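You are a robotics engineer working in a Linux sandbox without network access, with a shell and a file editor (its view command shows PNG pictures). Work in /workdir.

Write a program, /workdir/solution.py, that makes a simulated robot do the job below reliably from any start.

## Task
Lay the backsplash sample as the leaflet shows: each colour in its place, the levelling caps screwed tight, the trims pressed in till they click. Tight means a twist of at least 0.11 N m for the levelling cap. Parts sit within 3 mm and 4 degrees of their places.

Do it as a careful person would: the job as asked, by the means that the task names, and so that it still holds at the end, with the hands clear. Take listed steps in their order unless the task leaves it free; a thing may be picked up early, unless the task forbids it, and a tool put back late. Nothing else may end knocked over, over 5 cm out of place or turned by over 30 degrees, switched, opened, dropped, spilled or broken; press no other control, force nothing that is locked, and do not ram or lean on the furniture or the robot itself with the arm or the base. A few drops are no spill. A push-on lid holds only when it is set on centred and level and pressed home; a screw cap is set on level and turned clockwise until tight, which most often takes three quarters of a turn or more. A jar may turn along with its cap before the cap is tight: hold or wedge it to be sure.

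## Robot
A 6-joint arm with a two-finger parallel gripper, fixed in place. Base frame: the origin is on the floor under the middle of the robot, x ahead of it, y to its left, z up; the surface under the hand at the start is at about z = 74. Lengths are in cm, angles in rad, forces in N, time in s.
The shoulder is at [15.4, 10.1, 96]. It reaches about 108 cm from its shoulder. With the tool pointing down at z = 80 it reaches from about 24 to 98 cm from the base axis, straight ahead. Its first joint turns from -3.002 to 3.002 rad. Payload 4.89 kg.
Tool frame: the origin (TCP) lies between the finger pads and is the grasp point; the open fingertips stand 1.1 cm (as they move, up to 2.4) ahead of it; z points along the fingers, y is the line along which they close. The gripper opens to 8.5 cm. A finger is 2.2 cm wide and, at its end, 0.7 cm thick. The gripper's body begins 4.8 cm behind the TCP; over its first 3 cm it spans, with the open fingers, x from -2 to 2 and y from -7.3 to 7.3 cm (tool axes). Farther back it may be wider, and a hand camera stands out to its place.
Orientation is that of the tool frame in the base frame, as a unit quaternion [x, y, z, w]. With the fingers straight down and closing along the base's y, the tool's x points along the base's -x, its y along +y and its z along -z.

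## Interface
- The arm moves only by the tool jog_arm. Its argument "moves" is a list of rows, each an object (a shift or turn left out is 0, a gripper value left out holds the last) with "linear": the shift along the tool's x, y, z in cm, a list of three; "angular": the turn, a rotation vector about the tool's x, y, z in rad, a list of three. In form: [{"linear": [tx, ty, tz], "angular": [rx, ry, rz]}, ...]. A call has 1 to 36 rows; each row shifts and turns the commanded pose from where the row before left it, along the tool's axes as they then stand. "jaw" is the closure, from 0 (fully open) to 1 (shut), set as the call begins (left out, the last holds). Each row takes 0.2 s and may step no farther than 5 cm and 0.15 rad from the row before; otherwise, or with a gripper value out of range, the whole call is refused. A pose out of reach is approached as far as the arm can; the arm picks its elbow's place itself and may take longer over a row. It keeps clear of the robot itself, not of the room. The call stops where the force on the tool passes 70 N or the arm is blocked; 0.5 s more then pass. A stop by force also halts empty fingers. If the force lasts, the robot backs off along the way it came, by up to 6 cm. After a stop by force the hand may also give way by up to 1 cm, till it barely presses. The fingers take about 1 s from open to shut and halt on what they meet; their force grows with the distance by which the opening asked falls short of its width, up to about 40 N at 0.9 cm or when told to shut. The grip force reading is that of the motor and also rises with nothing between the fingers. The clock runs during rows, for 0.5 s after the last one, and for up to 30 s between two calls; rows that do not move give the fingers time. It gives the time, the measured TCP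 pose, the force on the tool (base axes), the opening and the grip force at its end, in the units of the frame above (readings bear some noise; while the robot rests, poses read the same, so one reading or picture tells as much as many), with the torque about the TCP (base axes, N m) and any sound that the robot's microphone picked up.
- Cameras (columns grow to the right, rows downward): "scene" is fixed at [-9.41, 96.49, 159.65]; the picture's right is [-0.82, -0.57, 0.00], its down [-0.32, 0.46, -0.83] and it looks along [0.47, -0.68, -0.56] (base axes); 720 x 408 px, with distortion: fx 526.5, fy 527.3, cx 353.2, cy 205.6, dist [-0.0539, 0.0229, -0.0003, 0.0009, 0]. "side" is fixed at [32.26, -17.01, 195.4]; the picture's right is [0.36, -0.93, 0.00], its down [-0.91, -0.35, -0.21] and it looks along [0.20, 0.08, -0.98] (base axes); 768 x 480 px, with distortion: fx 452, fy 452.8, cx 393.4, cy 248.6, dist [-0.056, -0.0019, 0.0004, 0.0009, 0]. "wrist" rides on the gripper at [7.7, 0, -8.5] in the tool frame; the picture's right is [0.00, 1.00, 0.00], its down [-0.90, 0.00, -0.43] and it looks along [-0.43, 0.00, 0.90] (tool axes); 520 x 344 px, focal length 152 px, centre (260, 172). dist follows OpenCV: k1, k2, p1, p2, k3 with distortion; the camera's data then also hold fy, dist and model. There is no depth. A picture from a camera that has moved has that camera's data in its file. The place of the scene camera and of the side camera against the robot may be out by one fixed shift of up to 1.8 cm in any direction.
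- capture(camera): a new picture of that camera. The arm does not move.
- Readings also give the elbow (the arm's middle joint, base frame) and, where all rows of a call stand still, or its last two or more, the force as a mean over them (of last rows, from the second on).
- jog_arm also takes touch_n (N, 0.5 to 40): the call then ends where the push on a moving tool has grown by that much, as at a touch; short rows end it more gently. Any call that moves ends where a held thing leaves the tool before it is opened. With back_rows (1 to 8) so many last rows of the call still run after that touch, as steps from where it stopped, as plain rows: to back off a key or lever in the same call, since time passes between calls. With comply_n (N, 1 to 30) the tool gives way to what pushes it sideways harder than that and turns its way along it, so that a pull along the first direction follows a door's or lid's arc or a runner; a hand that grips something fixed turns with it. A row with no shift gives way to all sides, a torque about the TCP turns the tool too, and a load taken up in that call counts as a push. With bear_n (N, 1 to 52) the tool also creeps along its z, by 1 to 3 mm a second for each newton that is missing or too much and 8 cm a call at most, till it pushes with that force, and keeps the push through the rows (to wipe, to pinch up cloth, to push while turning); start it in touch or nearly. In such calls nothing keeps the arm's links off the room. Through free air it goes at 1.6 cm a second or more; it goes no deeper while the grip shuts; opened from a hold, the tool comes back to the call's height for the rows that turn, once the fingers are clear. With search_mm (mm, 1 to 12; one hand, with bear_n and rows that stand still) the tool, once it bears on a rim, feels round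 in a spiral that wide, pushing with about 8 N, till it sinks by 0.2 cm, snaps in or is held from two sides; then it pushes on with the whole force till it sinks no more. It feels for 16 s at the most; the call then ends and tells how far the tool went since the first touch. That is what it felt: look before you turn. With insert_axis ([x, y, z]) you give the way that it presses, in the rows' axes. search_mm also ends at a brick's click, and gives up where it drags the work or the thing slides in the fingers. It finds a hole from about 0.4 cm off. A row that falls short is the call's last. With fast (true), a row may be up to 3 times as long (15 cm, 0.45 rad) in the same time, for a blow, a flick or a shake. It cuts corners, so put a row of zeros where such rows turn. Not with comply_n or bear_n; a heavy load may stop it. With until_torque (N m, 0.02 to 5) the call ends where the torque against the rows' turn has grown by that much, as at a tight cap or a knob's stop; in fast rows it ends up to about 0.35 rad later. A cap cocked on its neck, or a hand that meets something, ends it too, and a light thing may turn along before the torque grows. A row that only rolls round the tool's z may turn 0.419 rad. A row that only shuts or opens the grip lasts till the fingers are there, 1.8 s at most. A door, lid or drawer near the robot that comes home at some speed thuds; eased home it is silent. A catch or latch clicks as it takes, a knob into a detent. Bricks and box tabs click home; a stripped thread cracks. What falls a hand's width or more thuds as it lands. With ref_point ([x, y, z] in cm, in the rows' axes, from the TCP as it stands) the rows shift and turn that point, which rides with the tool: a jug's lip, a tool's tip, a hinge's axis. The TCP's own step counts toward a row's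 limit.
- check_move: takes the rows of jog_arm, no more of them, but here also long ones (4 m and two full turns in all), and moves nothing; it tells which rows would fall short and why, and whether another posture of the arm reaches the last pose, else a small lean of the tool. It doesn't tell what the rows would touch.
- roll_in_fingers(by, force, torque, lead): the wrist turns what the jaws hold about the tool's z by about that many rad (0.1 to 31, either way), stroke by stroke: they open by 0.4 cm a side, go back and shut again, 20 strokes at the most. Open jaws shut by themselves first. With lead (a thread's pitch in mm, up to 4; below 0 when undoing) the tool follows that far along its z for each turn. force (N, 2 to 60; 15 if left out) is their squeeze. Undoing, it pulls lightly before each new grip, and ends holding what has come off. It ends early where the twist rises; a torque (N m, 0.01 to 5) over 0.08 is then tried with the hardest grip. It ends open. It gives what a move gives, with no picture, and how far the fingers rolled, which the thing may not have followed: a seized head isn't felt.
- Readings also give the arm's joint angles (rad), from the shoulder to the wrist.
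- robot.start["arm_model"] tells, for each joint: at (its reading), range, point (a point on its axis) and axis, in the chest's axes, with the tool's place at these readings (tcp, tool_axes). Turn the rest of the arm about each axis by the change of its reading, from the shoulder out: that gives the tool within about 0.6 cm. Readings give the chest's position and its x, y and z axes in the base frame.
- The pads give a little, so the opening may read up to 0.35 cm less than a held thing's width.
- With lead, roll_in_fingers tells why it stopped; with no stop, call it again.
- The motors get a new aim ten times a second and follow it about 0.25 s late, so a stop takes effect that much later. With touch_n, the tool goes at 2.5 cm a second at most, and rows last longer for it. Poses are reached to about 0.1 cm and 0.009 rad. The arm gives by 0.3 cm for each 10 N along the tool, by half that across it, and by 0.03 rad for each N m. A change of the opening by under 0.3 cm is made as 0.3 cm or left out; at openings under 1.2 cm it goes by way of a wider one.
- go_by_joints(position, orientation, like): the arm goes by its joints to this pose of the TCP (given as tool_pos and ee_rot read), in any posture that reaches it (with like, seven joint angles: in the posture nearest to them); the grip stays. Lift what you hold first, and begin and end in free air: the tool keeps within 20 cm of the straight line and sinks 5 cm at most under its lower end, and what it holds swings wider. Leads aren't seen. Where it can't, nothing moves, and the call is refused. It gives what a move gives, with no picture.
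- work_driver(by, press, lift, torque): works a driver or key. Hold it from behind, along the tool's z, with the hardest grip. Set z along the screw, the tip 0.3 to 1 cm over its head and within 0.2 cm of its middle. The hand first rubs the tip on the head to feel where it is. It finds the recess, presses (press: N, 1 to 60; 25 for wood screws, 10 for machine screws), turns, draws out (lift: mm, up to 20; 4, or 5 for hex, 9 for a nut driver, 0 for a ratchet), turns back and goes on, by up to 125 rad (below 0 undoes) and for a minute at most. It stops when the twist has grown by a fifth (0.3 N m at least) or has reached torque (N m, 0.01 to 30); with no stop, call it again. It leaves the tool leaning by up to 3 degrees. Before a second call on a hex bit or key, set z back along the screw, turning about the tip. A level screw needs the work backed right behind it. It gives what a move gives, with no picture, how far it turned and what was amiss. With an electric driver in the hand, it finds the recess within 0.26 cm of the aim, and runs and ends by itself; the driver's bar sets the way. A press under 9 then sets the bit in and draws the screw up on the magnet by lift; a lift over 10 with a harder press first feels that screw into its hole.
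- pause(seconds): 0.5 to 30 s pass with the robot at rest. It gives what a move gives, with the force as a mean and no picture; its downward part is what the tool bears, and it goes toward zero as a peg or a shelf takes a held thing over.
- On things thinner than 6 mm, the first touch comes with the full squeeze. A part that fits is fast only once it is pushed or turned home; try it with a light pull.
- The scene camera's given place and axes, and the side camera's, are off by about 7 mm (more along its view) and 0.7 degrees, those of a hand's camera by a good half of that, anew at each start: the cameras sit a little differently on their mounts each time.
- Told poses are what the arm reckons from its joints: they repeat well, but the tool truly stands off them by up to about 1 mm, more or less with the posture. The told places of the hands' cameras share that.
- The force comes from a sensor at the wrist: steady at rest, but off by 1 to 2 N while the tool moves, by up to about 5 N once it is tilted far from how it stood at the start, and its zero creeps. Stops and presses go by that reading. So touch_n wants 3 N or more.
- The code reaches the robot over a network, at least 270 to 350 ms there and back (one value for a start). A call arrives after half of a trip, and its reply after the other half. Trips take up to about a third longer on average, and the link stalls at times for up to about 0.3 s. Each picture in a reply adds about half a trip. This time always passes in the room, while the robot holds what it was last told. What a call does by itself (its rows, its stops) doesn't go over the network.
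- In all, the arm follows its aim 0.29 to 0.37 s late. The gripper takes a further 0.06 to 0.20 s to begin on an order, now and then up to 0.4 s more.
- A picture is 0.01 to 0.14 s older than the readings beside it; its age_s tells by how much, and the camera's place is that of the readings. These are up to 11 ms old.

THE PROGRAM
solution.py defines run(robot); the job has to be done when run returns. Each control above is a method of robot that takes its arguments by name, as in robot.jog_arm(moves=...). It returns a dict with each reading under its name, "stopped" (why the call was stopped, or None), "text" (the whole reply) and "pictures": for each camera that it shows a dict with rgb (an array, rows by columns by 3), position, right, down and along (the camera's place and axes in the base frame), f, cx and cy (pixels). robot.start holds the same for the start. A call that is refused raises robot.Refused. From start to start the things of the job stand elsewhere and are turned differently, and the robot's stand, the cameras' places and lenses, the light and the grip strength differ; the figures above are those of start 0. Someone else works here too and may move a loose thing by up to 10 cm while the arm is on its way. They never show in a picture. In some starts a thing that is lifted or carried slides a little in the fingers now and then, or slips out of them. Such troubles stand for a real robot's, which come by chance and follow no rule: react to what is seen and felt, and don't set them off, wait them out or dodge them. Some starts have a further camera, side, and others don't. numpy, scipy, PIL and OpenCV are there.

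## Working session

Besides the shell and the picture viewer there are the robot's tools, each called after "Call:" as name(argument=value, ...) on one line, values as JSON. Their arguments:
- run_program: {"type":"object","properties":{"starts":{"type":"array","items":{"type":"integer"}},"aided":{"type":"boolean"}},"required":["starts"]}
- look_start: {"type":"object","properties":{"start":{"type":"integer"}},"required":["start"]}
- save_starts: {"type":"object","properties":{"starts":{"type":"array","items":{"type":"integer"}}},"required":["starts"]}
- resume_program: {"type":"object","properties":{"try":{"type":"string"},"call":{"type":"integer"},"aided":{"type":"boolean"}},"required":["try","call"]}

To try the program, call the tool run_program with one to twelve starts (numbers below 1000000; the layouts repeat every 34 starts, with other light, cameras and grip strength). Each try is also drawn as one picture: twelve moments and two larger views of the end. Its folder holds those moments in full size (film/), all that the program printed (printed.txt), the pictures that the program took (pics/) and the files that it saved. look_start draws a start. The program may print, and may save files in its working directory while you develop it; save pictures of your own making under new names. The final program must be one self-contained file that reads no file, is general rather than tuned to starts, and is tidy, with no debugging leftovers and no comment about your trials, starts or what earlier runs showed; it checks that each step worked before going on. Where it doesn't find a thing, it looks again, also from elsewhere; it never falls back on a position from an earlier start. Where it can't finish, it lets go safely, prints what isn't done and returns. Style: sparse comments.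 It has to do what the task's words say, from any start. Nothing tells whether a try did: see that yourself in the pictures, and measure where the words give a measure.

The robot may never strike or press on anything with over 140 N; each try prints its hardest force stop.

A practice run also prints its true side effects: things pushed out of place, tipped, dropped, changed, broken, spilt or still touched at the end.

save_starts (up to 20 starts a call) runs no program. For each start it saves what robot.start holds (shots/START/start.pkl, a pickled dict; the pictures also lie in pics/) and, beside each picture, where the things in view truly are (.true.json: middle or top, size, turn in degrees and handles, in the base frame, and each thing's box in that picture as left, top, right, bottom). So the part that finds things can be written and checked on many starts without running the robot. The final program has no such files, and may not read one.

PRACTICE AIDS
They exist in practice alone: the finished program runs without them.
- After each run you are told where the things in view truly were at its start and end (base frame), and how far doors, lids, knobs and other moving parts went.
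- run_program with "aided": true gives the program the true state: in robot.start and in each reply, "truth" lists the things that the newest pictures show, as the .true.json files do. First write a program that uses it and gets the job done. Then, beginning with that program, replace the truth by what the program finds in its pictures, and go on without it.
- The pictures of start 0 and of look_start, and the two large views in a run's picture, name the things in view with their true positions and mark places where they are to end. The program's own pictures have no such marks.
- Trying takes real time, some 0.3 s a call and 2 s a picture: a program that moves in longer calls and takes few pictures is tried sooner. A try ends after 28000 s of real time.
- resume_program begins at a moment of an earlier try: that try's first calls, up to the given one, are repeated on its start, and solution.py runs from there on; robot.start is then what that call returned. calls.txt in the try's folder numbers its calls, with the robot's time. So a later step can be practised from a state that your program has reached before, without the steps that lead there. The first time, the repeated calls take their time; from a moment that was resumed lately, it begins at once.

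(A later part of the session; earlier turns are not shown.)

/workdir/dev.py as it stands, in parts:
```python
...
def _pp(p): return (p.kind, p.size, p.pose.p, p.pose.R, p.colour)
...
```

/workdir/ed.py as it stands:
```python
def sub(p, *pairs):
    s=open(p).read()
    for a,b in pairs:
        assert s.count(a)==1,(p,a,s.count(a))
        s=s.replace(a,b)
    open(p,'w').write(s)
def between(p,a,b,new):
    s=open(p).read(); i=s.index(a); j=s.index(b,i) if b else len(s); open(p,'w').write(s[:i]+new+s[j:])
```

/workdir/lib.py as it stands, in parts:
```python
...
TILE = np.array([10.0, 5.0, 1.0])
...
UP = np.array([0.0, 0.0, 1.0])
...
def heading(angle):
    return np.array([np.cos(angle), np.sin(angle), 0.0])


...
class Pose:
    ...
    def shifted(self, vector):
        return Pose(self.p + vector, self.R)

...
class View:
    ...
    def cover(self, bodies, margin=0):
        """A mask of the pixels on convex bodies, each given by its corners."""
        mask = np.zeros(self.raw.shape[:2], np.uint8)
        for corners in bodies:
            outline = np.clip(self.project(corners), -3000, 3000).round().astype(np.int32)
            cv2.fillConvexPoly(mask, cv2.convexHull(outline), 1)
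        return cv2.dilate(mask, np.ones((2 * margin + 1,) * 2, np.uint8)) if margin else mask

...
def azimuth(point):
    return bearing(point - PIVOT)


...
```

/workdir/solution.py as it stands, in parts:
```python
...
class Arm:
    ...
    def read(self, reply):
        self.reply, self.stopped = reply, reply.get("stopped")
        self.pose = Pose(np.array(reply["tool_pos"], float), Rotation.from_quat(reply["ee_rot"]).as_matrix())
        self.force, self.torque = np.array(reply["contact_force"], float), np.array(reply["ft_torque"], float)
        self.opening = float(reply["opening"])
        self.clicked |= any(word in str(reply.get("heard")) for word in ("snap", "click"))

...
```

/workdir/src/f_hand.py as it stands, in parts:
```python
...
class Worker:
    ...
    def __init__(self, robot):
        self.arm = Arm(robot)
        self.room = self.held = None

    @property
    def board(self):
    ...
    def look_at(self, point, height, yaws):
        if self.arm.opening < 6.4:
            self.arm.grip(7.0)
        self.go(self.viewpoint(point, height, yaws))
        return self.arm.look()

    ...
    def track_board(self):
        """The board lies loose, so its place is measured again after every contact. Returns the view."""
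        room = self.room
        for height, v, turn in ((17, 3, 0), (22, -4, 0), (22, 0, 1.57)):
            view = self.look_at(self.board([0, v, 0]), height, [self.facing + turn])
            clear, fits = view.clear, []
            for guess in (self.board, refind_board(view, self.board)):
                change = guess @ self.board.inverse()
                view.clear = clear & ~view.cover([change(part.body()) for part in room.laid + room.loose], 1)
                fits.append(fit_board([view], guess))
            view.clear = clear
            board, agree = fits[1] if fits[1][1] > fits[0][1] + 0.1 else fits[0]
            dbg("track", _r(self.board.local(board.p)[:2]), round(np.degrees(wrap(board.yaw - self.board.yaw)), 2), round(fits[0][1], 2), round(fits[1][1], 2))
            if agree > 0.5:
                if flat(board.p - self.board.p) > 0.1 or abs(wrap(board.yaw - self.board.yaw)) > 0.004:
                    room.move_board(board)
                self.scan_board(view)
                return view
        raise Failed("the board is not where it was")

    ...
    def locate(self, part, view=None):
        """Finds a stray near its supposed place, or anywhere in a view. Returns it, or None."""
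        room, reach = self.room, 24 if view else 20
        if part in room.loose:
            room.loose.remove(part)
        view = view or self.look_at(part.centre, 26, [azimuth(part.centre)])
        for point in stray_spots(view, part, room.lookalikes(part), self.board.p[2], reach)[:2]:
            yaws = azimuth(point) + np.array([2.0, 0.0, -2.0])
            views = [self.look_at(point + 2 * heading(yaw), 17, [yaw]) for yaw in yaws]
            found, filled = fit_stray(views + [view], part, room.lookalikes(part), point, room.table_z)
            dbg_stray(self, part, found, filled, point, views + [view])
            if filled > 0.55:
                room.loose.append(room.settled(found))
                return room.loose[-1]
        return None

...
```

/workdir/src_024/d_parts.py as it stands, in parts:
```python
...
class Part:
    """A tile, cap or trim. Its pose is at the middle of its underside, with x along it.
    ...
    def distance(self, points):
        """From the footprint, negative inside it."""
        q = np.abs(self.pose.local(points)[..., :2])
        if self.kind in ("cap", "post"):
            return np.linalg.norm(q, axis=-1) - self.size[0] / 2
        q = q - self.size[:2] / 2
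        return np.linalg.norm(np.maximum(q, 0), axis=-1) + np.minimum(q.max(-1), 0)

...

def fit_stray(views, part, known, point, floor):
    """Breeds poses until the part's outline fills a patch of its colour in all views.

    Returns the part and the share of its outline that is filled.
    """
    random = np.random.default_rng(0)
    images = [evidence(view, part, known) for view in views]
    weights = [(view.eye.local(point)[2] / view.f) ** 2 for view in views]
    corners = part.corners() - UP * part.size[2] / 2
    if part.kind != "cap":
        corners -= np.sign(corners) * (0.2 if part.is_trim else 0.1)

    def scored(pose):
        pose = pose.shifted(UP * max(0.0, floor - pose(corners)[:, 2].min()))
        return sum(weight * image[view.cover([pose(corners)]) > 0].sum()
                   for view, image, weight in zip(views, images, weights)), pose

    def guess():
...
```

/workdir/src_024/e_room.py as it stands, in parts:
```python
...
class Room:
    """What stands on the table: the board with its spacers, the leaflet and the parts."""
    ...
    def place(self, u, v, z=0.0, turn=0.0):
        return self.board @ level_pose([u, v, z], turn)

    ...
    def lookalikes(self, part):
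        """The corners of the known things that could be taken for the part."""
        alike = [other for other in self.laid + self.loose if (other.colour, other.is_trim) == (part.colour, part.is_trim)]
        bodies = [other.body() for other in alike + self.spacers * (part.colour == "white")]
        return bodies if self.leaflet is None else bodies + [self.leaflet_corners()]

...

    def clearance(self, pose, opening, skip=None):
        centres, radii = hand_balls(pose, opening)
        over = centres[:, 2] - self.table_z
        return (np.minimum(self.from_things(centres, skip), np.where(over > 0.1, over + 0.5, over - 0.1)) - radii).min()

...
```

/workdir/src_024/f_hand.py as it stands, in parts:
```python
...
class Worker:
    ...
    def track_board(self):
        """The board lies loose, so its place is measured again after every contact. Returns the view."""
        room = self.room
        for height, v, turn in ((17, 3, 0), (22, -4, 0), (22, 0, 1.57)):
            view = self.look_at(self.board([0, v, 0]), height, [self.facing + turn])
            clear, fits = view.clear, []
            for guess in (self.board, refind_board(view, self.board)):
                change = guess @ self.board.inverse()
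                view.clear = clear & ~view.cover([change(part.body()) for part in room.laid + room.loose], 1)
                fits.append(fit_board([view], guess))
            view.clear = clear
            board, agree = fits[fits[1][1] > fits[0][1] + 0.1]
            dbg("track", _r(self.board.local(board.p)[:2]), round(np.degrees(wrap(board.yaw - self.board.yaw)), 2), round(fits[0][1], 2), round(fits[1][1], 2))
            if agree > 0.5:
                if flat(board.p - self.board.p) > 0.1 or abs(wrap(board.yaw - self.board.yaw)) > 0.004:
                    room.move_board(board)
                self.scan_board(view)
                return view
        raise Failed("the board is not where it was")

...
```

```bash
cd /workdir && cat src/g_job.py; cat dev.py drops.py build.sh sum.py
```

```text
# ---------------------------------------------------------------- the job

GROOVE_DEPTH, SEATED_TOP = 0.48, 2.02


class Job(Worker):
    def __init__(self, robot):
        super().__init__(robot)
        self.tiles, self.unpushed = {}, set()
        self.roll_side = self.free_force = self.free_torque = None

    def bring(self, rest, height):
        """Carries the held part over its place, either way round. Returns the place, turned that way."""
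        def effort(pose):
            tool = self.holding_at(pose)
            return (abs(tool_yaw(tool) - natural_yaw(tool.p)) + 0.1 * abs(tool_yaw(tool) - tool_yaw(self.arm.goal))
                    + 10 * (self.from_leaflet(tool) < 1))
        rest = min((Pose(rest.p, rest.R @ rot(UP * turn)) for turn in (0, np.pi)), key=effort)
        before = self.arm.force
        self.go(self.holding_at(rest.shifted(height * UP)))
        self.arm.wait()
        if np.linalg.norm(self.arm.force - before) > 6:
            raise Failed(f"something is in the way of the {self.held.name}")
        self.free_force, self.free_torque = self.arm.force, self.arm.torque
        return rest

    def seat(self, rest, enough, tries):
        """Lowers the held part into a tight place, steered by the push of the edges that it lands on.

        Tells whether it came down far enough.
        """
        arm, half = self.arm, self.held.size[:2] / 2
        for count in range(1, tries + 1):
            if self.sink(rest, 5) > enough - 0.1:
                self.move(Pose(at_height(arm.goal.p, arm.pose.p[2] - 0.3), arm.goal.R), step=0.1, settle=4)
            height = self.height_over(rest)
            force = arm.force - self.free_force
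            torque = 100 * (arm.torque - self.free_torque) - np.cross(arm.pose.R @ self.held.pose.p, force)
            push, spot = (force @ rest.R)[:2], (np.cross(UP, torque) @ rest.R)[:2] / max(force[2], 2)
            dbg("seat", self.held.kind, count - 1, round(height, 2), "F", _r(force @ rest.R, 1), "spot", _r(spot, 1), "Tz", round(torque[2], 1))
            if height < enough or count == tries:
                return height < enough
            step = np.clip(push / 1.5, -1, 1) - np.sign(spot) * ((np.abs(push) < 1) & (np.abs(spot) > half / 2 + 0.7))
            if flat(step) < 0.5:
                step = heading(2.4 * count)[:2]
            turn = 0.004 * np.clip(torque[2] / (3 * half[0]), -1, 1)
            self.held.pose = self.held.pose.nudged(-np.r_[0.08 * step, 0, 0, 0, turn])
            self.rise(0.5, step=0.25)
            self.move(self.holding_at(rest.shifted((height + 0.3) * UP)), settle=0)

    def feel(self, point, yaw):
        """Touches down on a point with the shut fingers. Returns the height found over the board."""
        if self.arm.opening > 0.3:
            self.arm.grip(0)
        tool = Pose(point + UP * tip_ahead(0), upright(yaw))
        above = tool.shifted(1.1 * UP)
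        if flat(self.arm.goal.p - tool.p) < 1.0:
            self.move(above, step=1.0, settle=0)
        else:
            self.go(above)
        self.touch(tool.shifted(-0.7 * UP), 3.5)
        return float(self.arm.pose.p[2] - tip_ahead(0) - self.board.p[2])

    def accept(self, part, pose):
        self.room.loose.remove(part)
        self.room.laid.append(part)
        part.pose, part.stray = pose, False

    # Tiles

    def slot(self, column, row, out=(0.0, 0.0)):
        return self.room.place(column * (PITCH_U + out[0]), row * (PITCH_V + out[1]))

    def lay_tile(self, column, row):
        """Outer tiles go down a little outwards, which leaves room for the fingers."""
        self.take("tile", dict(ROWS)[row][column + 1])
        place = self.slot(column, row, (0.2, 1.2 if column else 0.6))
        rest = self.bring(place, POST_H + 0.7)
        self.check_hold()
        self.touch(self.holding_at(rest.shifted(1.2 * UP)), 4, step=0.45)
        if not self.seat(rest, 0.42, 8):
            raise Failed(f"the {self.held.name} does not go down into its place")
        tile = self.let_go(0.42)
        top = self.feel(place.p + TILE[2] * UP, tool_yaw(self.arm.goal))
        dbg("top", column, row, round(top, 2))
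        self.rise(1.0)
        if abs(top - TILE[2]) > 0.2:
            raise Failed(f"the {tile.name} does not lie flat")
        self.accept(tile, place)
        self.tiles[column, row] = tile
        self.unpushed |= {((column, row), axis) for axis in (0, 1) if (column, row)[axis]}

    def check_tiles(self):
        """Measures the board and its tiles. Tiles that are far off count as strays again."""
        views = [self.track_board()]
        for slot, tile in list(self.tiles.items()):
            for count in range(3):
                if count == len(views):
                    views.append(self.look_at(self.board.p, 16, [self.facing + (0, -np.pi / 2, np.pi / 2)[count]]))
                fit, agree, _ = fit_part(views[count], tile, tolerances=(0.5, 0.3, 0.2))
                if agree > 0.5 and colour_of(views[count], fit) == tile.colour:
                    tile.pose = fit.pose
                    break
            else:
                tile.stray = True
            error, turn = self.tile_error(slot), wrap(tile.pose.yaw - self.board.yaw)
            dbg("tile", slot, tile.colour, count, round(agree, 2), _r(error), round(np.degrees(turn), 1))
            if tile.stray or abs(turn) > 0.15 or (np.abs(error) > np.where(slot, 2.0, 0.6)).any():
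                dbg("NOTE off", slot, tile.name)
                tile.stray = True
                self.room.laid.remove(tile)
                self.room.loose.append(self.tiles.pop(slot))

    def tile_error(self, slot):
        return self.slot(*slot).local(self.tiles[slot].pose.p)[:2]

    def push_tile(self, slot, axis):
        """Pushes an outer tile home along u (axis 0) or v (axis 1) with the narrow sides of both fingers."""
        tile, opening = self.tiles[slot], (2.6, 6.0)[axis]
        outwards = slot[axis] * self.board.R[:, axis]
        if abs(self.arm.opening - opening) > 0.3:
            self.arm.grip(opening)
        off = (tile.pose.p - self.slot(*slot).p) @ outwards
        edge = tile.pose.p + outwards * (TILE[axis] / 2 + FINGER_HALF) + UP * (0.3 + tip_ahead(opening))
        middle = natural_yaw(edge)
        start = Pose(edge + 0.9 * outwards, upright(middle + wrap(bearing(outwards) - middle, np.pi)))
        self.go(start.shifted(1.2 * UP))
        if self.touch(start, 4, step=0.3):
            raise Failed("a finger came down on a tile")
        self.touch(start.shifted(outwards * (0.05 - 0.9 - off)), 4)
        left = (self.arm.pose.p - edge) @ outwards + off
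        dbg("pushed", slot, axis, round(off, 2), round(left, 2), bool(self.arm.stopped))
        tile.pose = tile.pose.shifted(outwards * min(left - off, 0))
        self.unpushed.discard((slot, axis))
        self.move(start.shifted(-0.4 * outwards), start.shifted(1.5 * UP - 0.4 * outwards), step=0.8, settle=0)

    def lay_rows(self, rows):
        """Lays the tiles that these rows lack and pushes all of them home."""
        slots, rounds = [(column, row) for row in rows for column in (0, -1, 1)], 0
        for _ in range(12):
            self.check_tiles()
            empty = [slot for slot in slots if slot not in self.tiles]
            if empty:
                self.lay_tile(*empty[0])
                continue
            pushes = [(slot, axis) for axis, slot in product((1, 0), slots) if (slot, axis) in self.unpushed
                      or self.tile_error(slot)[axis] * slot[axis] > 0.2 + 0.05 * rounds]
            if not pushes:
                return
            for slot, axis in pushes:
                self.push_tile(slot, axis)
            rounds += 1
        raise Failed("the tiles do not stay in their places")

    # Caps

    def screw_cap(self, column, row):
        arm = self.arm
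        self.track_board()
        self.take("cap")
        post = self.room.place(column * PITCH_U / 2, row * PITCH_V / 2)
        rest = self.bring(post.shifted(1.94 * UP), 1.6)
        self.check_hold()
        self.move(self.holding_at(rest.shifted(1.1 * UP)), step=0.5)
        if 0.5 < self.sink(rest, 4) < 1.1:
            arm.wait(4, bear_n=6, search_mm=4)
            arm.goal = arm.pose
            dbg("searched", round(self.height_over(rest), 2), arm.stopped)
        dbg("cap on", round(self.height_over(rest), 2))
        if not -0.3 < self.height_over(rest) < 0.5:
            raise Failed("the cap does not sit on its post")
        cap, self.held = self.held, None
        for _ in range(3):
            arm.roll(by=25, force=20, torque=0.25, lead=3)
            tight = "torque asked" in (arm.stopped or "")
            dbg("roll", arm.stopped, round((arm.pose @ cap.pose).p[2] - self.board.p[2], 2))
            if tight:
                break
        yaw = tool_yaw(arm.goal)
        cap = replace(cap, pose=level_pose(arm.pose(cap.pose.p), yaw), stray=True)
        self.room.loose.append(cap)
        self.rise(2.5, step=0.6)
        top = self.feel(at_height(cap.pose.p, self.board.p[2] + TILE[2] + CAP_H), yaw)
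        dbg("cap top", round(top, 2))
        self.rise(1.0)
        if not tight or abs(top - TILE[2] - CAP_H) > 0.2:
            self.unscrew(cap.pose.shifted(UP * (self.board.p[2] + top - CAP_H - cap.pose.p[2])), cap)
            raise Failed("the cap did not come down tight on the tiles")
        self.accept(cap, post.shifted(TILE[2] * UP))

    def unscrew(self, pose, cap):
        """Leaves the cap in the fingers."""
        arm = self.arm
        arm.grip(4.0)
        self.move(Pose(pose.p + UP * (0.9 + tip_ahead(2 * CAP_R)), upright(natural_yaw(pose.p))), step=0.5)
        arm.roll(by=-25, force=40, torque=1.0, lead=-3)
        arm.grip(0)
        self.room.loose.remove(cap)
        self.held = cap.moved(Pose(UP * (0.9 + tip_ahead(2 * CAP_R)), rot([np.pi, 0, 0])))
        if self.touch(arm.goal.shifted(2.5 * UP), 6):
            self.let_go()
            raise Hopeless("a cap is stuck on its post")

    # Trims

    def roll_poses(self, side):
        """Poses of the held trim from flat to nearly a quarter turn, over the front tiles and overhanging them."""
        width, height = self.held.size[1:]
        ahead = -np.sign(self.held.pose.R[0, 0])
        poses = []
        for share in np.linspace(0, 1, 8):
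            angle = np.radians(70) * share
            R = self.board.R @ rot([0, side * angle, 0]) @ rot(UP * ahead * np.pi / 2)
            over = TILE[2] + width / 2 * np.sin(angle) + height / 2 * np.cos(angle) + 4 - 2.8 * share
            poses.append(Pose(self.board([side * 11.5, -5.5, over]) - R[:, 2] * height / 2, R))
        return poses

    def quarter_turn(self):
        """Tips the trim, held by one end, onto its next face on top of the tiles."""
        def room_for(side):
            tools = [self.holding_at(pose) for pose in self.roll_poses(side)]
            centres, radii = (part[FINGER_POINTS:] for part in hand_balls(tools[-1].shifted(-1.2 * UP), 4.5))
            gaps = np.minimum(self.room.from_things(centres), centres[:, 2] - self.room.table_z) - radii
            return min(gaps[:-3].min(), 1.0) + 0.05 * gaps[-3:].min() - 10 * (not all(map(reachable, tools)))
        side = self.roll_side = self.roll_side or max((-1, 1), key=room_for)
        poses = self.roll_poses(side)
        self.go(self.holding_at(poses[0]))
        self.move(*map(self.holding_at, poses[1:]))
        height = self.sink(poses[-1].shifted(-1.2 * UP), 3)
        dbg("rolled", side, round(height, 2))
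        trim, self.held = self.held, None
        self.room.loose.append(replace(trim, size=trim.size[[0, 2, 1]], stray=False,
                                       pose=self.room.place(side * 12, -5.5, TILE[2], np.pi / 2)))
        self.arm.grip(grip_width(trim) + 1.8)
        past_end = trim.size[0] / 2 + END_GRIP + 2
        self.move(self.arm.goal.shifted(-past_end * self.board.R[:, 1]), step=1.5, settle=0)
        self.rise(6.0, step=2.0)
        self.move(Pose(self.arm.goal.p + 3 * UP, upright(self.facing)), settle=0)

    def seat_trim(self, place):
        """One end goes in first and is slid up to the end of the groove, so that the other drops in."""
        arm, along = self.arm, place.R[:, 0]
        rest = Pose(place.p, self.bring(place.shifted(-0.8 * along), GROOVE_DEPTH + TILE[2] + 0.6).R)
        slant = rot(GROOVE_DEPTH / self.held.size[0] * place.R[:, 1])
        slanted = Pose(place([-0.8, 0, GROOVE_DEPTH / 2]), slant @ rest.R)
        self.touch(self.holding_at(slanted.shifted(1.0 * UP)), 4, step=0.45)
        self.seat(slanted, 0.18, 4)
        start = Pose(at_height(arm.goal.p, arm.pose.p[2] + 0.05), arm.goal.R)
        self.move(start)
        if self.touch(start.shifted(1.6 * along), 3.5, step=0.08):
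            short = 0.08 - place.local(arm.pose(self.held.pose.p))[0]
            dbg("slid", round(short, 2), _r(arm.force - self.free_force, 1))
            self.held.pose = self.held.pose.shifted(short * along @ arm.pose.R)
        self.touch(self.holding_at(rest.shifted(0.3 * UP)), 5)
        if not self.seat(rest, 0.2, 6) and self.height_over(rest) > 0.35:
            raise Failed(f"the {self.held.name} does not go down into its groove")

    def press(self, point, yaw):
        """Presses on a trim until it clicks or is plainly down. Returns the height of its top."""
        arm = self.arm
        first = self.feel(point, yaw)
        if first > SEATED_TOP + 0.3:
            raise Failed("the trim is not in its groove")
        while not arm.clicked and arm.force[2] < 50 and arm.pose.p[2] - arm.goal.p[2] < 2.4:
            self.move(arm.goal.shifted(-0.4 * UP), step=0.15)
        force = arm.force[2]
        top = self.feel(point, yaw)
        dbg("press", round(first, 2), arm.clicked, round(force, 1), round(top, 2))
        self.rise(1.0)
        return top

    def fit_trim(self, side):
        """Fits the trim on the left (-1), at the back (0) or on the right (1). It only clicks one way up."""
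        for _ in range(4):
            self.track_board()
            self.take("short" if side else "long")
            while self.held.lying:
                self.quarter_turn()
                self.take("short" if side else "long")
            place = self.room.place(side * (FACE_U + GROOVE / 2), (not side) * (FACE_V + GROOVE / 2),
                                    -GROOVE_DEPTH, abs(side) * np.pi / 2)
            self.arm.clicked = False
            self.seat_trim(place)
            trim, yaw = self.let_go(1.1), tool_yaw(self.arm.goal)
            top = self.press(place(UP * TRIM_H), yaw)
            if top > SEATED_TOP + 0.15:
                raise Failed(f"the {trim.name} does not go down")
            trim.pose, trim.stray = place, False
            if self.arm.clicked:
                self.accept(trim, place)
                self.roll_side = None
                return
            self.pick(trim, plan_grasp(self.room, trim, (END_GRIP,), [self.facing] if side else None, HIGH_GRIP))
            self.quarter_turn()
        raise Failed("the trim does not click")

    def check_trims(self):
        """Presses again on any trim that has come up."""
        self.track_board()
        for trim in [part for part in self.room.laid if part.is_trim]:
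            point, yaw = trim.pose(UP * TRIM_H), self.facing
            self.arm.clicked = False
            if self.feel(point, yaw) > SEATED_TOP + 0.1 and self.press(point, yaw) > SEATED_TOP + 0.15:
                raise Hopeless(f"the {trim.name} does not stay down")

    # The whole job

    def attempt(self, step, *arguments):
        problem = None
        for _ in range(12):
            try:
                if problem:
                    self.recover()
                return step(*arguments)
            except Hopeless:
                raise
            except (Failed, self.arm.robot.Refused) as failure:
                problem = failure
                dbg("PROBLEM", step.__name__, problem)
        raise Hopeless(problem)

    def steps(self):
        rows = [row for row, _ in ROWS]
        for count, name in enumerate(("middle", "back", "front"), 1):
            yield f"the {name} row", self.lay_rows, rows[:count]
        for column, row in POSTS:
            yield f"the {'back' if row > 0 else 'front'} {'right' if column > 0 else 'left'} cap", self.screw_cap, column, row
        for side, name in ((0, "back"), (-1, "left"), (1, "right")):
            yield f"the {name} trim", self.fit_trim, side
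        yield "the last check of the trims", self.check_trims


def run(robot):
    job = Job(robot)
    _STATE["job"] = job
    left = list(job.steps())
    try:
        job.survey()
        while left:
            job.attempt(*left[0][1:])
            left.pop(0)
        dbg_end(job)
    except (Failed, robot.Refused) as problem:
        print("Not done:", ", ".join(name for name, *_ in left), "-", problem)
    finally:
        job.withdraw()
        dbg('END', job.arm.reply['time'])


# ======== dev hooks
import pickle as _pk, time as _time
_LOG = open('log.txt', 'w')
_STATE = {'n': 0, 'calls': 0, 'job': None}
def dbg(*a):
    print(*a, file=_LOG); _LOG.flush()
def _r(x, k=2): return np.round(x, k).tolist()
_read = Arm.read
def _read2(self, reply):
    _read(self, reply)
    import inspect
    names = [f.function for f in inspect.stack(0)[1:8] if f.function not in ('run', '<module>', 'move', 'wait', 'shift', '_call', 'attempt')]
    snd = {k: reply[k] for k in reply if 'sound' in k or 'heard' in k}
    dbg('  c%d t%.0f' % (_STATE['calls'], reply['time']), '<'.join(names[:2]), 'p', _r(self.pose.p), 'y%.3f' % tool_yaw(self.pose), 'F', _r(self.force, 1), 'T', _r(self.torque), 'op %.2f/%.0f' % (self.opening, reply['finger_force']), (self.stopped or '')[:60], snd or '')
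    _STATE['calls'] += 1
Arm.read = _read2
_look = Arm.look
def _look2(self, name=None):
    d = self.robot.capture(camera='wrist'); pic = dict(d['pictures']['wrist'])
    job = _STATE['job']; board = job.room.board if job and job.room else None
    pic.update(opening=self.opening, truth=d.get('truth'), correction=self.camera.correction.copy(), gains=self.camera.gains.copy(), mount=(self.camera.told_mount.p, self.camera.told_mount.R), board=None if board is None else (board.p, board.R))
    if job and job.held: pic['held'] = (job.held.kind, job.held.colour, job.held.size, job.held.pose.p, job.held.pose.R)
    import inspect
    pic['who'] = [f.function for f in inspect.stack(0)[1:5]]
    _pk.dump(pic, open('%s.pkl' % (name or 'p%d' % _STATE['n']), 'wb'))
    dbg('  c%d PIC' % _STATE['calls'], name or 'p%d' % _STATE['n'], '<'.join(pic['who'][:2])); _STATE['calls'] += 1
    _STATE['n'] += 1; _STATE['truth'] = d.get('truth')
    return View(self.camera, d['pictures']['wrist'], self.opening)
Arm.look = _look2
def truth(arm, cam='side'):
    _STATE['calls'] += 1
    t = arm.robot.capture(camera=cam).get('truth')
    return t['things'] if isinstance(t, dict) else t
def near_truth(arm, name, p, cam='side'):
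    T = [t for t in truth(arm, cam) if name in t['name']]
    t = min(T, key=lambda t: flat(np.array(t['centre'])[:2] - np.array(p)[:2]))
    return t
def _things():
    t = _STATE.get('truth'); return (t['things'] if isinstance(t, dict) else t) or []
def _pp(p): return (p.kind, p.size, p.pose.p, p.pose.R, p.colour)
def dbg_stray(job, part, found, filled, point, views):
    T = [t for t in _things() if part.kind in t['name']]; note = ''
    if T:
        t = min(T, key=lambda t: np.linalg.norm(t['centre'] - found.centre))
        note = 'err %s yaw %.0f tilt %.0f/%s' % (_r(found.centre - t['centre'], 1), np.degrees(wrap(found.pose.yaw - np.radians(t['yaw'] + 90 * (part.kind == 'short')), np.pi)), np.degrees(np.arccos(np.clip(found.pose.R[2, 2], -1, 1))), t.get('tilt', 0))
    dbg('STRAY', part.name, 'p%d' % (_STATE['n'] - 1), 'at', _r(job.board.local(found.centre), 1), 'fill %.2f' % filled, note)
    _pk.dump(dict(part=_pp(part), found=_pp(found), point=point, known=job.room.lookalikes(part), views=[v.name for v in views]), open('s%d.pkl' % (_STATE['n'] - 1), 'wb'))
_look3 = Arm.look
def _look4(self):
    v = _look3(self); v.name = 'p%d' % (_STATE['n'] - 1); return v
Arm.look = _look4
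def dbg_end(job):
    job.track_board()
    view = job.look_at(job.board([0, 3, 0]), 20, [job.facing])
    for t in _things():
        q = job.board.local(t['centre'])
        col = colour_of(view, Part('tile', TILE, level_pose(np.array(t['centre']) - 0.5 * UP, job.board.yaw))) if 'tile' in t['name'] else ''
        if abs(q[0]) < 20 and abs(q[1]) < 12: dbg('FINAL', col + t['name'].replace(' ', '_'), *_r(q), round(np.degrees(wrap(np.radians(t['yaw']) - job.board.yaw, np.pi)), 1), t.get('tilt', 0))
_DROP = dict(tile=0.25, cap=0.5, long=0.7, short=0.4); _RNG = {}
_bring = Job.bring
def _bring2(self, rest, height):
    r = _RNG.setdefault('r', np.random.default_rng(int(abs(self.robot_seed) * 1000) + 1))
    k = self.held.kind; n = _RNG.get(k, 0)
    if r.random() < _DROP[k] and n < {'tile': 3, 'cap': 3}.get(k, 1):
        _RNG[k] = n + 1
        away = self.arm.goal.p - rest.p; away[2] = 0; d = r.choice([0, r.uniform(0, 12), r.uniform(8, 22)])
        p = rest.p + away / flat(away) * min(d, flat(away)) + np.r_[r.normal(0, 1, 2), 0]
        if self.board.local(p)[1] > 6: p = p - self.board.R[:, 1] * (self.board.local(p)[1] - 6)
        rest = _bring(self, Pose(p, rest.R @ rot(UP * r.normal(0, 0.02 + 0.03 * d))), height + 3.5)
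        g = self.arm.goal; tilt = np.r_[r.normal(0, [0.2, {'cap': 0.45, 'tile': 0.1}.get(k, 0.02)]), 0]
        if k == 'cap': tilt[1] = min(abs(tilt[1]) * 2, 1.0) * -1
        self.move(self.aloft(Pose(g.p - 3 * UP, g.R @ rot(tilt))), settle=0)
        self.arm.grip(self.arm.opening + 2.5); self.arm.move(self.arm.goal.shifted(3 * UP)); self.arm.grip(0)
        raise Failed('forced drop')
    return _bring(self, rest, height)
Job.bring = _bring2
_init = Job.__init__
def _init2(self, robot): _init(self, robot); self.robot_seed = float(np.asarray(robot.start['pictures']['wrist']['rgb']).mean())
Job.__init__ = _init2
#!/bin/bash
cd /workdir; cat src/[a-y]_*.py > lib.py; cat lib.py "$@" > solution.py
import sys,glob,re,os
def final(rows):
    want={}
    for row,cols in ((0,("white","amber","teal")),(1,("teal","white","amber")),(-1,("amber","teal","white"))):
        for c,col in zip((-1,0,1),cols): want[c,row]=col
    worst=0; wy=0; n=0; bad=[]
    C=[[float(x) for x in w[2:4]] for w in rows if 'cap' in w[1]]
    du,dv=[sum(c[i] for c in C)/4 for i in (0,1)] if len(C)==4 else (0,0)
    for w in rows:
        name=w[1]; u,v,z,yaw,tilt=[float(x) for x in w[2:7]]; u-=du; v-=dv
        if 'tile' in name:
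            c,r=round(u/10.4),round(v/5.4); n+=1
            e=max(abs(u-c*10.4),abs(v-r*5.4)); worst=max(worst,e); wy=max(wy,abs(yaw))
            if want.get((c,r),'?') not in name or abs(z-0.5)>0.12 or e>0.25: bad.append(' '.join(w[1:]))
        elif 'cap' in name:
            n+=1
            if abs(z-2.35)>0.13 or abs(abs(u)-5.2)>0.2 or abs(abs(v)-2.7)>0.2: bad.append(' '.join(w[1:]))
        elif 'trim' in name:
            n+=1
            if abs(z-0.77)>0.1: bad.append(' '.join(w[1:]))
    return 'FIN n%d e%.2f y%.1f %s'%(n,worst,wy,bad or '')
for d in sorted(glob.glob('runs/%s_start*'%sys.argv[1]),key=lambda d:int(d.split('start')[1])):
    o=[]; c=''; fin=[]; seat=None
    for l in open(d+'/log.txt'):
        w=l.split()
        if l.startswith('  c'): c=w[0]; continue
        nums=[float(x) for x in re.findall(r'-?\d+\.?\d*',l)]
        if w[0]!='seat' and seat:
            if seat[1]>0: o.append('seat-%s*%d'%(seat[0],seat[1]+1))
            seat=None
        if w[0] in('PROBLEM','LOST','END','NOTE','STRAY'): o.append(('\n ' if w[0]=='PROBLEM' else '')+c+' '+l.strip().replace('; the commanded pose is now the measured one','').replace('a move was stopped: ','')[:110])
        elif w[0]=='board' and 'None' in l: o.append('NOLEAFLET')
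        elif w[0]=='hold' and (abs(nums[0])>0.4 or abs(nums[2])>0.3 or abs(nums[4])>0.05 or nums[6]<0.5): o.append(c+' '+l.strip())
        elif w[0]=='searched': o.append('srch%.2f'%nums[0])
        elif w[0]=='seat': seat=(w[1],int(w[2]))
        elif w[0]=='track' and (max(abs(nums[0]),abs(nums[1]))>0.12 or abs(nums[2])>0.3 or max(nums[3:5])<0.6): o.append(c+' '+l.strip())
        elif w[0]=='top' and abs(nums[2]-1.04)>0.1: o.append(c+' '+l.strip())
        elif l.startswith('cap top') and abs(nums[0]-3.73)>0.1: o.append(c+' '+l.strip())
        elif w[0]=='roll' and 'None' not in l and 'torque asked' not in l: o.append(c+' '+l.strip()[:80])
        elif w[0]=='tile' and (nums[2]>0 or abs(nums[6])>2): o.append(c+' '+l.strip())
        elif w[0]=='pushed' and abs(nums[4])>0.2: o.append(c+' '+l.strip())
        elif w[0]=='press': o.append('P'+'/'.join(w[1:]).replace('True','T').replace('False','F'))
        elif w[0]=='slid': o.append('s'+w[1])
        elif w[0]=='rolled': o.append('R'+w[1])
        elif w[0]=='fetch': o.append('f-'+w[1]+('S' if 'True' in l else ''))
        elif w[0]=='FINAL': fin.append(w)
    print('##',d.split('_')[1],' '.join(o),final(fin) if fin else '', '|',open(d+'/printed.txt').read().strip()[-300:])
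```

```bash
cd /workdir && python3 - <<'E'
from ed import *
sub('src/f_hand.py',("fits[fits[1][1] > fits[0][1] + 0.1]","fits[1] if fits[1][1] > fits[0][1] + 0.1 else fits[0]"))
E
grep -n "fits\[1\] if" src/f_hand.py; ./build.sh dev.py drops.py; python3 -c "import ast;ast.parse(open('solution.py').read())"; python3 -c "import numpy;print(numpy.__version__)"
```

```text
128:            board, agree = fits[1] if fits[1][1] > fits[0][1] + 0.1 else fits[0]
2.3.5
```

Call:
run_program(starts=[2], aided=true)

```text
start 2: the program ran to its end; ended at 1472 s after 541 calls; force stops 0; side effects: none; picture: runs/025_start2/film.png
truly, at the start (base frame, cm): backsplash tile middle [15.9, 84.5, 74.5], turned 13.0 degrees; backsplash tile middle [30.4, 72.9, 74.5], turned 171.0 degrees; backsplash tile middle [40.5, 84.7, 74.5], turned -26.0 degrees; backsplash tile middle [66.3, 19.6, 74.5], turned 27.0 degrees; backsplash tile middle [24.5, 64.3, 74.5], turned 122.0 degrees; backsplash tile middle [-0.3, 53.6, 74.5], turned 58.0 degrees; backsplash tile middle [15.7, 58.4, 74.5], turned 144.0 degrees; backsplash tile middle [38.3, 23.2, 74.5], turned -108.0 degrees; backsplash tile middle [66.4, 6.7, 74.5], turned 36.0 degrees; levelling cap middle [84.4, 36.9, 75.3], turned 5.0 degrees; levelling cap middle [82.1, 29.4, 75.3], turned 100.0 degrees; levelling cap middle [57.2, 24.7, 75.3], turned 32.0 degrees; levelling cap middle [85.3, 15.7, 75.3], turned 154.0 degrees; long trim middle [55.8, 58.6, 75.2], turned -38.0 degrees; short trim middle [71.1, 30.8, 75.2], turned 43.0 degrees; short trim middle [80.2, 41.4, 74.7], turned -55.0 degrees
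truly, at the end (base frame, cm): backsplash tile middle [40.4, 40.5, 76.5], turned -45.0 degrees; backsplash tile middle [47.8, 33.0, 76.5], turned 135.0 degrees; backsplash tile middle [33.0, 47.7, 76.5], turned -45.0 degrees; backsplash tile middle [37.0, 51.6, 76.5], turned 135.0 degrees; backsplash tile middle [55.4, 40.8, 76.5], turned -45.0 degrees; backsplash tile middle [40.7, 55.5, 76.5], turned 135.0 degrees; backsplash tile middle [44.3, 44.3, 76.5], turned 135.0 degrees; backsplash tile middle [51.7, 36.9, 76.5], turned 135.0 degrees; backsplash tile middle [48.1, 48.1, 76.5], turned -45.0 degrees; levelling cap middle [84.4, 36.9, 75.3], turned 5.0 degrees; levelling cap middle [53.1, 35.5, 78.3], turned -47.0 degrees; levelling cap middle [42.5, 49.9, 78.3], turned -45.0 degrees; levelling cap middle [85.3, 15.7, 75.3], turned 154.0 degrees; long trim middle [55.8, 58.6, 75.2], turned -38.0 degrees; short trim middle [71.1, 30.8, 75.2], turned 43.0 degrees; short trim middle [80.2, 41.4, 74.7], turned -55.0 degrees
Not done: the back right cap, the front left cap, the front right cap, the back trim, the left trim, the right trim, the last check of the trims - a finger met something beside the cap
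```

```bash
cd /workdir && python3 sum.py 025
```

```text
## start2 f-amber 
 c334 PROBLEM screw_cap forced drop c335 LOST cap [19.3, 5.9, 11.0] c347 STRAY cap p58 at [23.4, -0.9, -0.4] fill 0.85 err [0.1, -0.0, 0.1] yaw 13 tilt 101/104 f-capS c367 STRAY cap p62 at [30.6, -3.7, -0.5] fill 0.94 err [0.1, -0.1, 0.2] yaw 43 tilt 1/0 
 c380 PROBLEM screw_cap forced drop c381 LOST cap [12.8, -0.3, 11.5] c393 STRAY cap p68 at [12.4, 0.1, 0.1] fill 0.82 err [0.0, -0.0, -2.2] yaw -27 tilt 178/0 f-capS 
 c396 PROBLEM screw_cap a finger met something beside the cap c409 STRAY cap p73 at [12.3, 0.0, 1.2] fill 0.80 err [-0.1, 0.1, -1.1] yaw -67 tilt 88/0 f-capS 
 c412 PROBLEM screw_cap a finger met something beside the cap c425 STRAY cap p78 at [12.5, 0.0, 1.2] fill 0.80 err [0.1, -0.1, -1.1] yaw 47 tilt 89/0 f-capS 
 c428 PROBLEM screw_cap a finger met something beside the cap c441 STRAY cap p83 at [12.5, 0.0, 0.3] fill 0.81 err [0.0, -0.1, -2.0] yaw -81 tilt 175/0 f-capS 
 c444 PROBLEM screw_cap a finger met something beside the cap c457 STRAY cap p88 at [12.5, 0.1, 0.2] fill 0.81 err [0.1, -0.1, -2.1] yaw 25 tilt 176/0 f-capS 
 c460 PROBLEM screw_cap a finger met something beside the cap c473 STRAY cap p93 at [12.3, 0.1, 1.2] fill 0.80 err [-0.1, 0.1, -1.1] yaw -66 tilt 89/0 f-capS 
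 c476 PROBLEM screw_cap a finger met something beside the cap c489 STRAY cap p98 at [12.5, 0.1, 0.2] fill 0.80 err [0.1, -0.1, -2.1] yaw -41 tilt 172/0 f-capS 
 c492 PROBLEM screw_cap a finger met something beside the cap c505 STRAY cap p103 at [12.5, 0.1, 0.1] fill 0.80 err [0.1, -0.0, -2.2] yaw 87 tilt 175/0 f-capS 
 c508 PROBLEM screw_cap a finger met something beside the cap c521 STRAY cap p108 at [12.4, 0.1, 0.2] fill 0.81 err [0.0, 0.0, -2.2] yaw 79 tilt 178/0 f-capS 
 c524 PROBLEM screw_cap a finger met something beside the cap c537 STRAY cap p113 at [12.4, 0.0, 0.0] fill 0.82 err [-0.0, 0.0, -2.3] yaw 43 tilt 175/0 f-capS 
 c540 PROBLEM screw_cap a finger met something beside the cap c541 END 1471.7  | Not done: the back right cap, the front left cap, the front right cap, the back trim, the left trim, the right trim, the last check of the trims - a finger met something beside the cap
```

View /workdir/runs/025_start2/film.png

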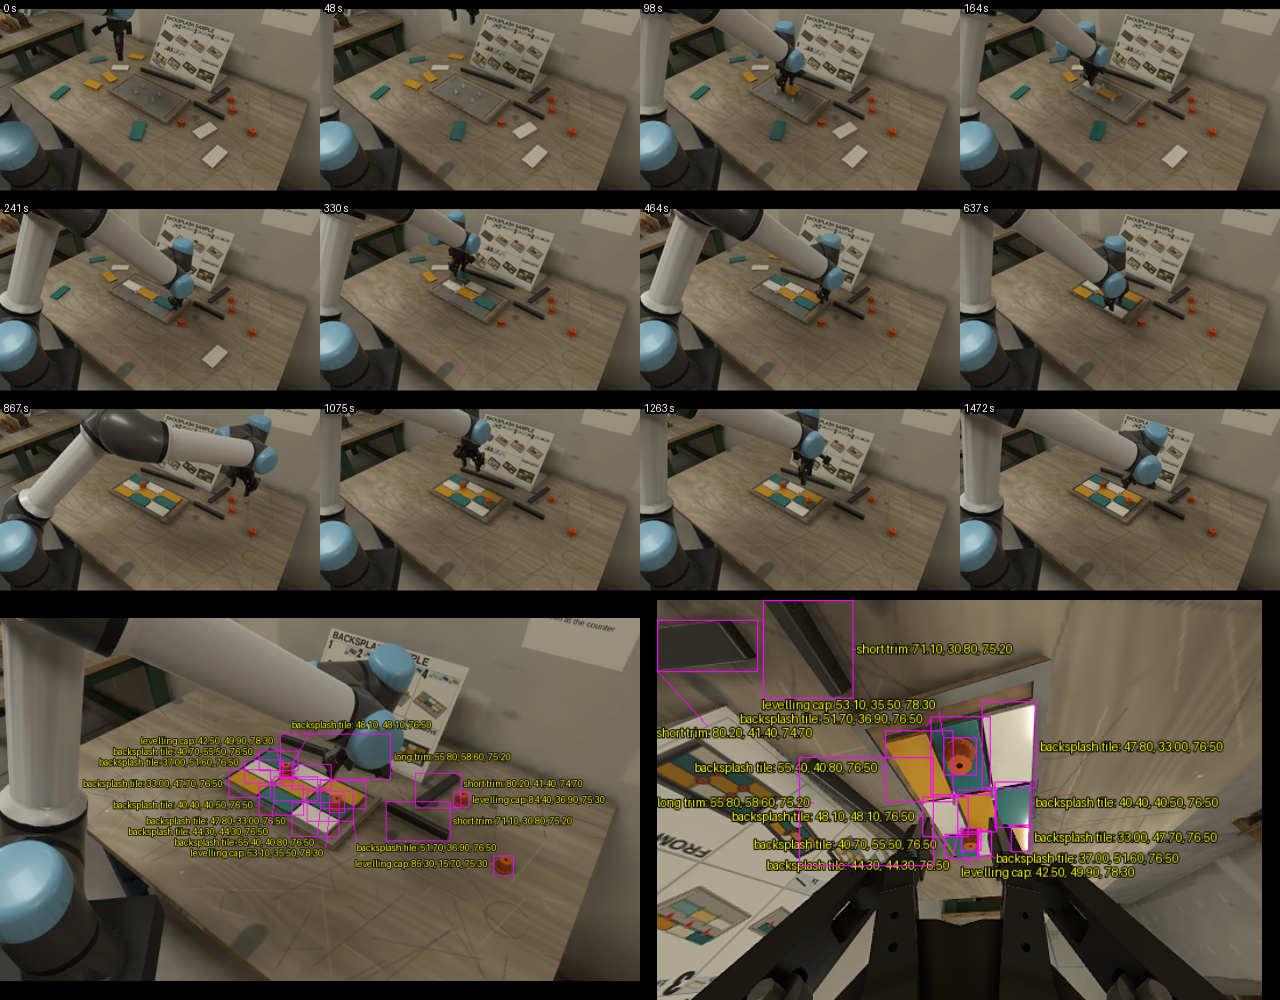

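```bash
cd /workdir && cat k8.py; cat k9.py; cat dl.py; ls runs | tail -8; python3 k8.py 025_start2:68 025_start2:58
```

```text
from dl import *
ims=[]
for d,n in [a.split(':') for a in sys.argv[1:]]:
    s=L('runs/'+d,'s'+n); k,size,p,R,col=s['found']; part=Part(k,size,Pose(p,R),col); row=[]
    for name in s['views'][:3:2]:
        v,b=mkview(L('runs/'+d,name)); e=evidence(v,part,[]); c=v.project(part.centre).astype(int)
        a=np.clip(v.rgb*130,0,255).astype(np.uint8).copy(); g=cv2.cvtColor(((e+1)*127).astype(np.uint8),cv2.COLOR_GRAY2RGB)
        cv2.polylines(g,[cv2.convexHull(v.project(part.body()).round().astype(np.int32))],True,(255,0,255))
        for im in (a,g): row.append(cv2.resize(cv2.copyMakeBorder(im,80,80,80,80,0)[c[1]+20:c[1]+140,c[0]+5:c[0]+155],None,fx=2,fy=2,interpolation=cv2.INTER_CUBIC))
    ims.append(np.hstack(row))
cv2.imwrite('v/s.png',np.vstack(ims)[...,::-1])
from dl import *
from multiprocessing import Pool
def one(f):
    s=pickle.load(open(f,'rb')); d=os.path.dirname(f); k,size,p,R,col=s['part']; part=Part(k,size,Pose(p,R),col)
    P=[L(d,n) for n in s['views']]; V=[mkview(p)[0] for p in P]; b=mkview(P[0])[1]
    T=[t for t in tr(P[2]) if k in t['name']]
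    t=min(T,key=lambda t:np.linalg.norm(t['centre']-s['point']))
    known=[kb for kb in s['known'] if len(kb)==6 or (k=='tile' and len(kb)==8 and 9<np.ptp(kb,axis=0).max()<12 and colour_of(V[3],Part('tile',TILE,level_pose(kb.mean(0)-0.5*UP,b.yaw)))==col)] if int(d[5:8])<24 else s['known']
    t0=time.time(); F,fill=fit_stray(V,part,known,s['point'],b.p[2]-2)
    return '%s %s %s fill %.2f err %s yaw %.0f tilt %.0f/%s %s %.0fs'%(f[5:],col,k,fill,np.round(F.centre-t['centre'],1).tolist(),np.degrees(wrap(F.pose.yaw-np.radians(t['yaw']+90*(k=='short')),np.pi))*(k!='cap'),np.degrees(np.arccos(np.clip(F.pose.R[2,2],-1,1))),t.get('tilt',0),'lying'*int(F.lying),time.time()-t0)
if __name__=='__main__':
    fs=[f for f in sorted(glob.glob('runs/%s_*/s*.pkl'%sys.argv[1])) if len(sys.argv)<3 or any(w in str(pickle.load(open(f,'rb'))['part'][::4]) for w in sys.argv[2:])]
    with Pool(2) as P: print('\n'.join(P.map(one,fs)))
from lib import *
import pickle,time,glob,os,sys
def L(d,n): return pickle.load(open(f'{d}/{n}.pkl','rb'))
def mkview(p):
    cam=HandCamera.__new__(HandCamera); cam.told_mount=Pose(*p['mount']); cam.correction=p['correction']; cam.gains=p['gains']
    return View(cam,p,p['opening']), (Pose(*p['board']) if p['board'] is not None else None)
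S18=[0,4,7,13,14,16,21,23,27,28,31,32]
def names(s,pre): return sorted(os.path.basename(f)[:-4] for f in glob.glob(f'runs/018_start{s}/{pre}[0-9].pkl'))
def tr(p):
    t=p['truth']; return (t['things'] if isinstance(t,dict) else t) or []
def scatter(sets,xr,yr,title='',n=440):
    im=np.full((n,n,3),255,np.uint8); f=lambda x,y:(int((x-xr[0])/(xr[1]-xr[0])*n),int(n-(y-yr[0])/(yr[1]-yr[0])*n))
    for x in np.arange(np.ceil(xr[0]*2)/2,xr[1],0.5): cv2.line(im,f(x,yr[0]),f(x,yr[1]),(210,)*3); cv2.putText(im,'%.1f'%x,(f(x,0)[0],n-3),0,0.35,(0,0,0))
    for y in np.arange(np.ceil(yr[0]*2)/2,yr[1],0.5): cv2.line(im,f(xr[0],y),f(xr[1],y),(210,)*3); cv2.putText(im,'%.1f'%y,(2,f(0,y)[1]),0,0.35,(0,0,0))
    for X,Y,c in sets:
        for x,y in zip(X,Y): cv2.circle(im,f(x,y),1,c,-1)
    cv2.putText(im,title,(30,14),0,0.5,(0,0,0)); return im
023_start9
024_start2
024_start21
024_start25
024_start28
024_start30
024_start9
025_start2
```

View /workdir/v/s.png

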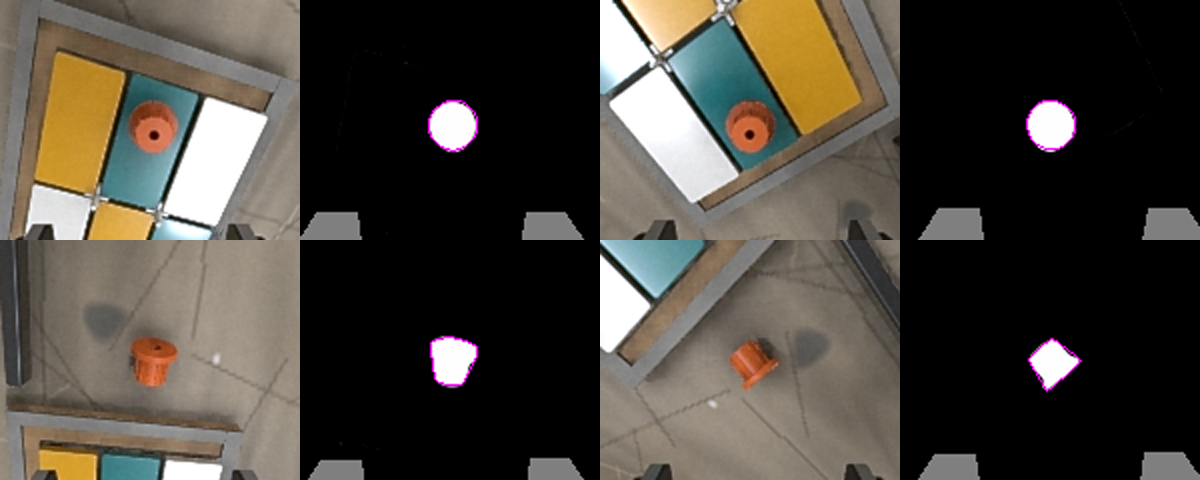

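```bash
cd /workdir && python3 - <<'E'
from ed import *
sub('src/d_parts.py',
("def fit_stray(views, part, known, point, floor):","def fit_stray(views, part, known, point, ground):"),
('''    """Breeds poses until the part's outline fills a patch of its colour in all views.

''','''    """Breeds poses above the ground until the part's outline fills a patch of its colour in all views.

'''),
('''        pose = pose.shifted(UP * max(0.0, floor - pose(corners)[:, 2].min()))
        return sum(weight * image[view.cover([pose(corners)]) > 0].sum()
                   for view, image, weight in zip(views, images, weights)), pose
''','''        above = (pose(corners)[:, 2] - ground(pose(corners))).min()
        pose = pose.shifted(UP * max(0.0, -above))
        area = sum(weight * image[view.cover([pose(corners)]) > 0].sum()
                   for view, image, weight in zip(views, images, weights))
        return area * (1 - 0.03 * np.clip(above - 0.6, 0, 1)), pose
'''))
sub('src/e_room.py',
('''    def clearance(self, pose''','''    def ground(self, points):
        """The height of the table, or nearly that of the board or a laid tile, under each point."""
        beds = [self.slab] + [part for part in self.laid if part.kind == "tile"]
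        return np.max([np.where(bed.distance(points) < -0.3, bed.pose.p[2] + bed.size[2] - 0.2, self.table_z)
                       for bed in beds], axis=0)

    def clearance(self, pose'''))
sub('src/f_hand.py',
('''            yaws = azimuth(point) + np.array([2.0, 0.0, -2.0])
            views = [self.look_at(point + 2 * heading(yaw), 17, [yaw]) for yaw in yaws]
            found, filled = fit_stray(views + [view], part, room.lookalikes(part), point, room.table_z)
''','''            yaws = azimuth(point) + np.array([1.9, 0.0, -1.9]) + self.random.uniform(-0.4, 0.4)
            views = [self.look_at(point + (part.size[0] / 8 - 2.5) * heading(yaw), 17, [yaw]) for yaw in yaws]
            found, filled = fit_stray(views + [view], part, room.lookalikes(part), point, room.ground)
'''),
('''        self.room = self.held = None
''','''        self.room = self.held = None
        self.random = np.random.default_rng(0)
'''))
sub('dev.py',("known=job.room.lookalikes(part), ","known=job.room.lookalikes(part), laid=[_pp(q) for q in job.room.laid], "))
sub('k9.py',("    t0=time.time(); F,fill=fit_stray(V,part,known,s['point'],b.p[2]-2)","""    room=Room(b)
    room.laid=[Part(k_,s_,Pose(p_,R_),c_) for k_,s_,p_,R_,c_ in s['laid']] if 'laid' in s else [Part('tile',TILE,room.place(10.4*i,5.4*j)) for i in (-1,0,1) for j in (-1,0,1)]*(k!='tile')
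    t0=time.time(); F,fill=fit_stray(V,part,known,s['point'],room.ground)"""))
E
./build.sh dev.py drops.py; ls runs/02[35]_*/s*.pkl | wc -l; timeout 560 python3 k9.py '025'
```

```text
52
025_start2/s103.pkl  cap fill 0.80 err [0.1, 0.0, -0.1] yaw -0 tilt 1/0  4s
025_start2/s108.pkl  cap fill 0.79 err [0.1, 0.0, -0.1] yaw -0 tilt 2/0  4s
025_start2/s113.pkl  cap fill 0.81 err [0.1, -0.0, -0.1] yaw -0 tilt 0/0  4s
025_start2/s58.pkl  cap fill 0.85 err [0.1, 0.0, 0.1] yaw 0 tilt 100/104  4s
025_start2/s62.pkl  cap fill 0.94 err [0.1, -0.1, 0.2] yaw 0 tilt 1/0  4s
025_start2/s68.pkl  cap fill 0.80 err [0.0, 0.0, -0.1] yaw -0 tilt 1/0  4s
025_start2/s73.pkl  cap fill 0.79 err [0.0, 0.0, -0.1] yaw 0 tilt 2/0  4s
025_start2/s78.pkl  cap fill 0.80 err [0.0, 0.1, -0.1] yaw -0 tilt 1/0  4s
025_start2/s83.pkl  cap fill 0.79 err [0.1, 0.1, -0.1] yaw 0 tilt 2/0  4s
025_start2/s88.pkl  cap fill 0.80 err [0.1, 0.0, -0.0] yaw -0 tilt 2/0  4s
025_start2/s93.pkl  cap fill 0.79 err [0.0, 0.1, -0.1] yaw -0 tilt 1/0  4s
025_start2/s98.pkl  cap fill 0.79 err [0.1, 0.0, -0.1] yaw -0 tilt 1/0  4s
```

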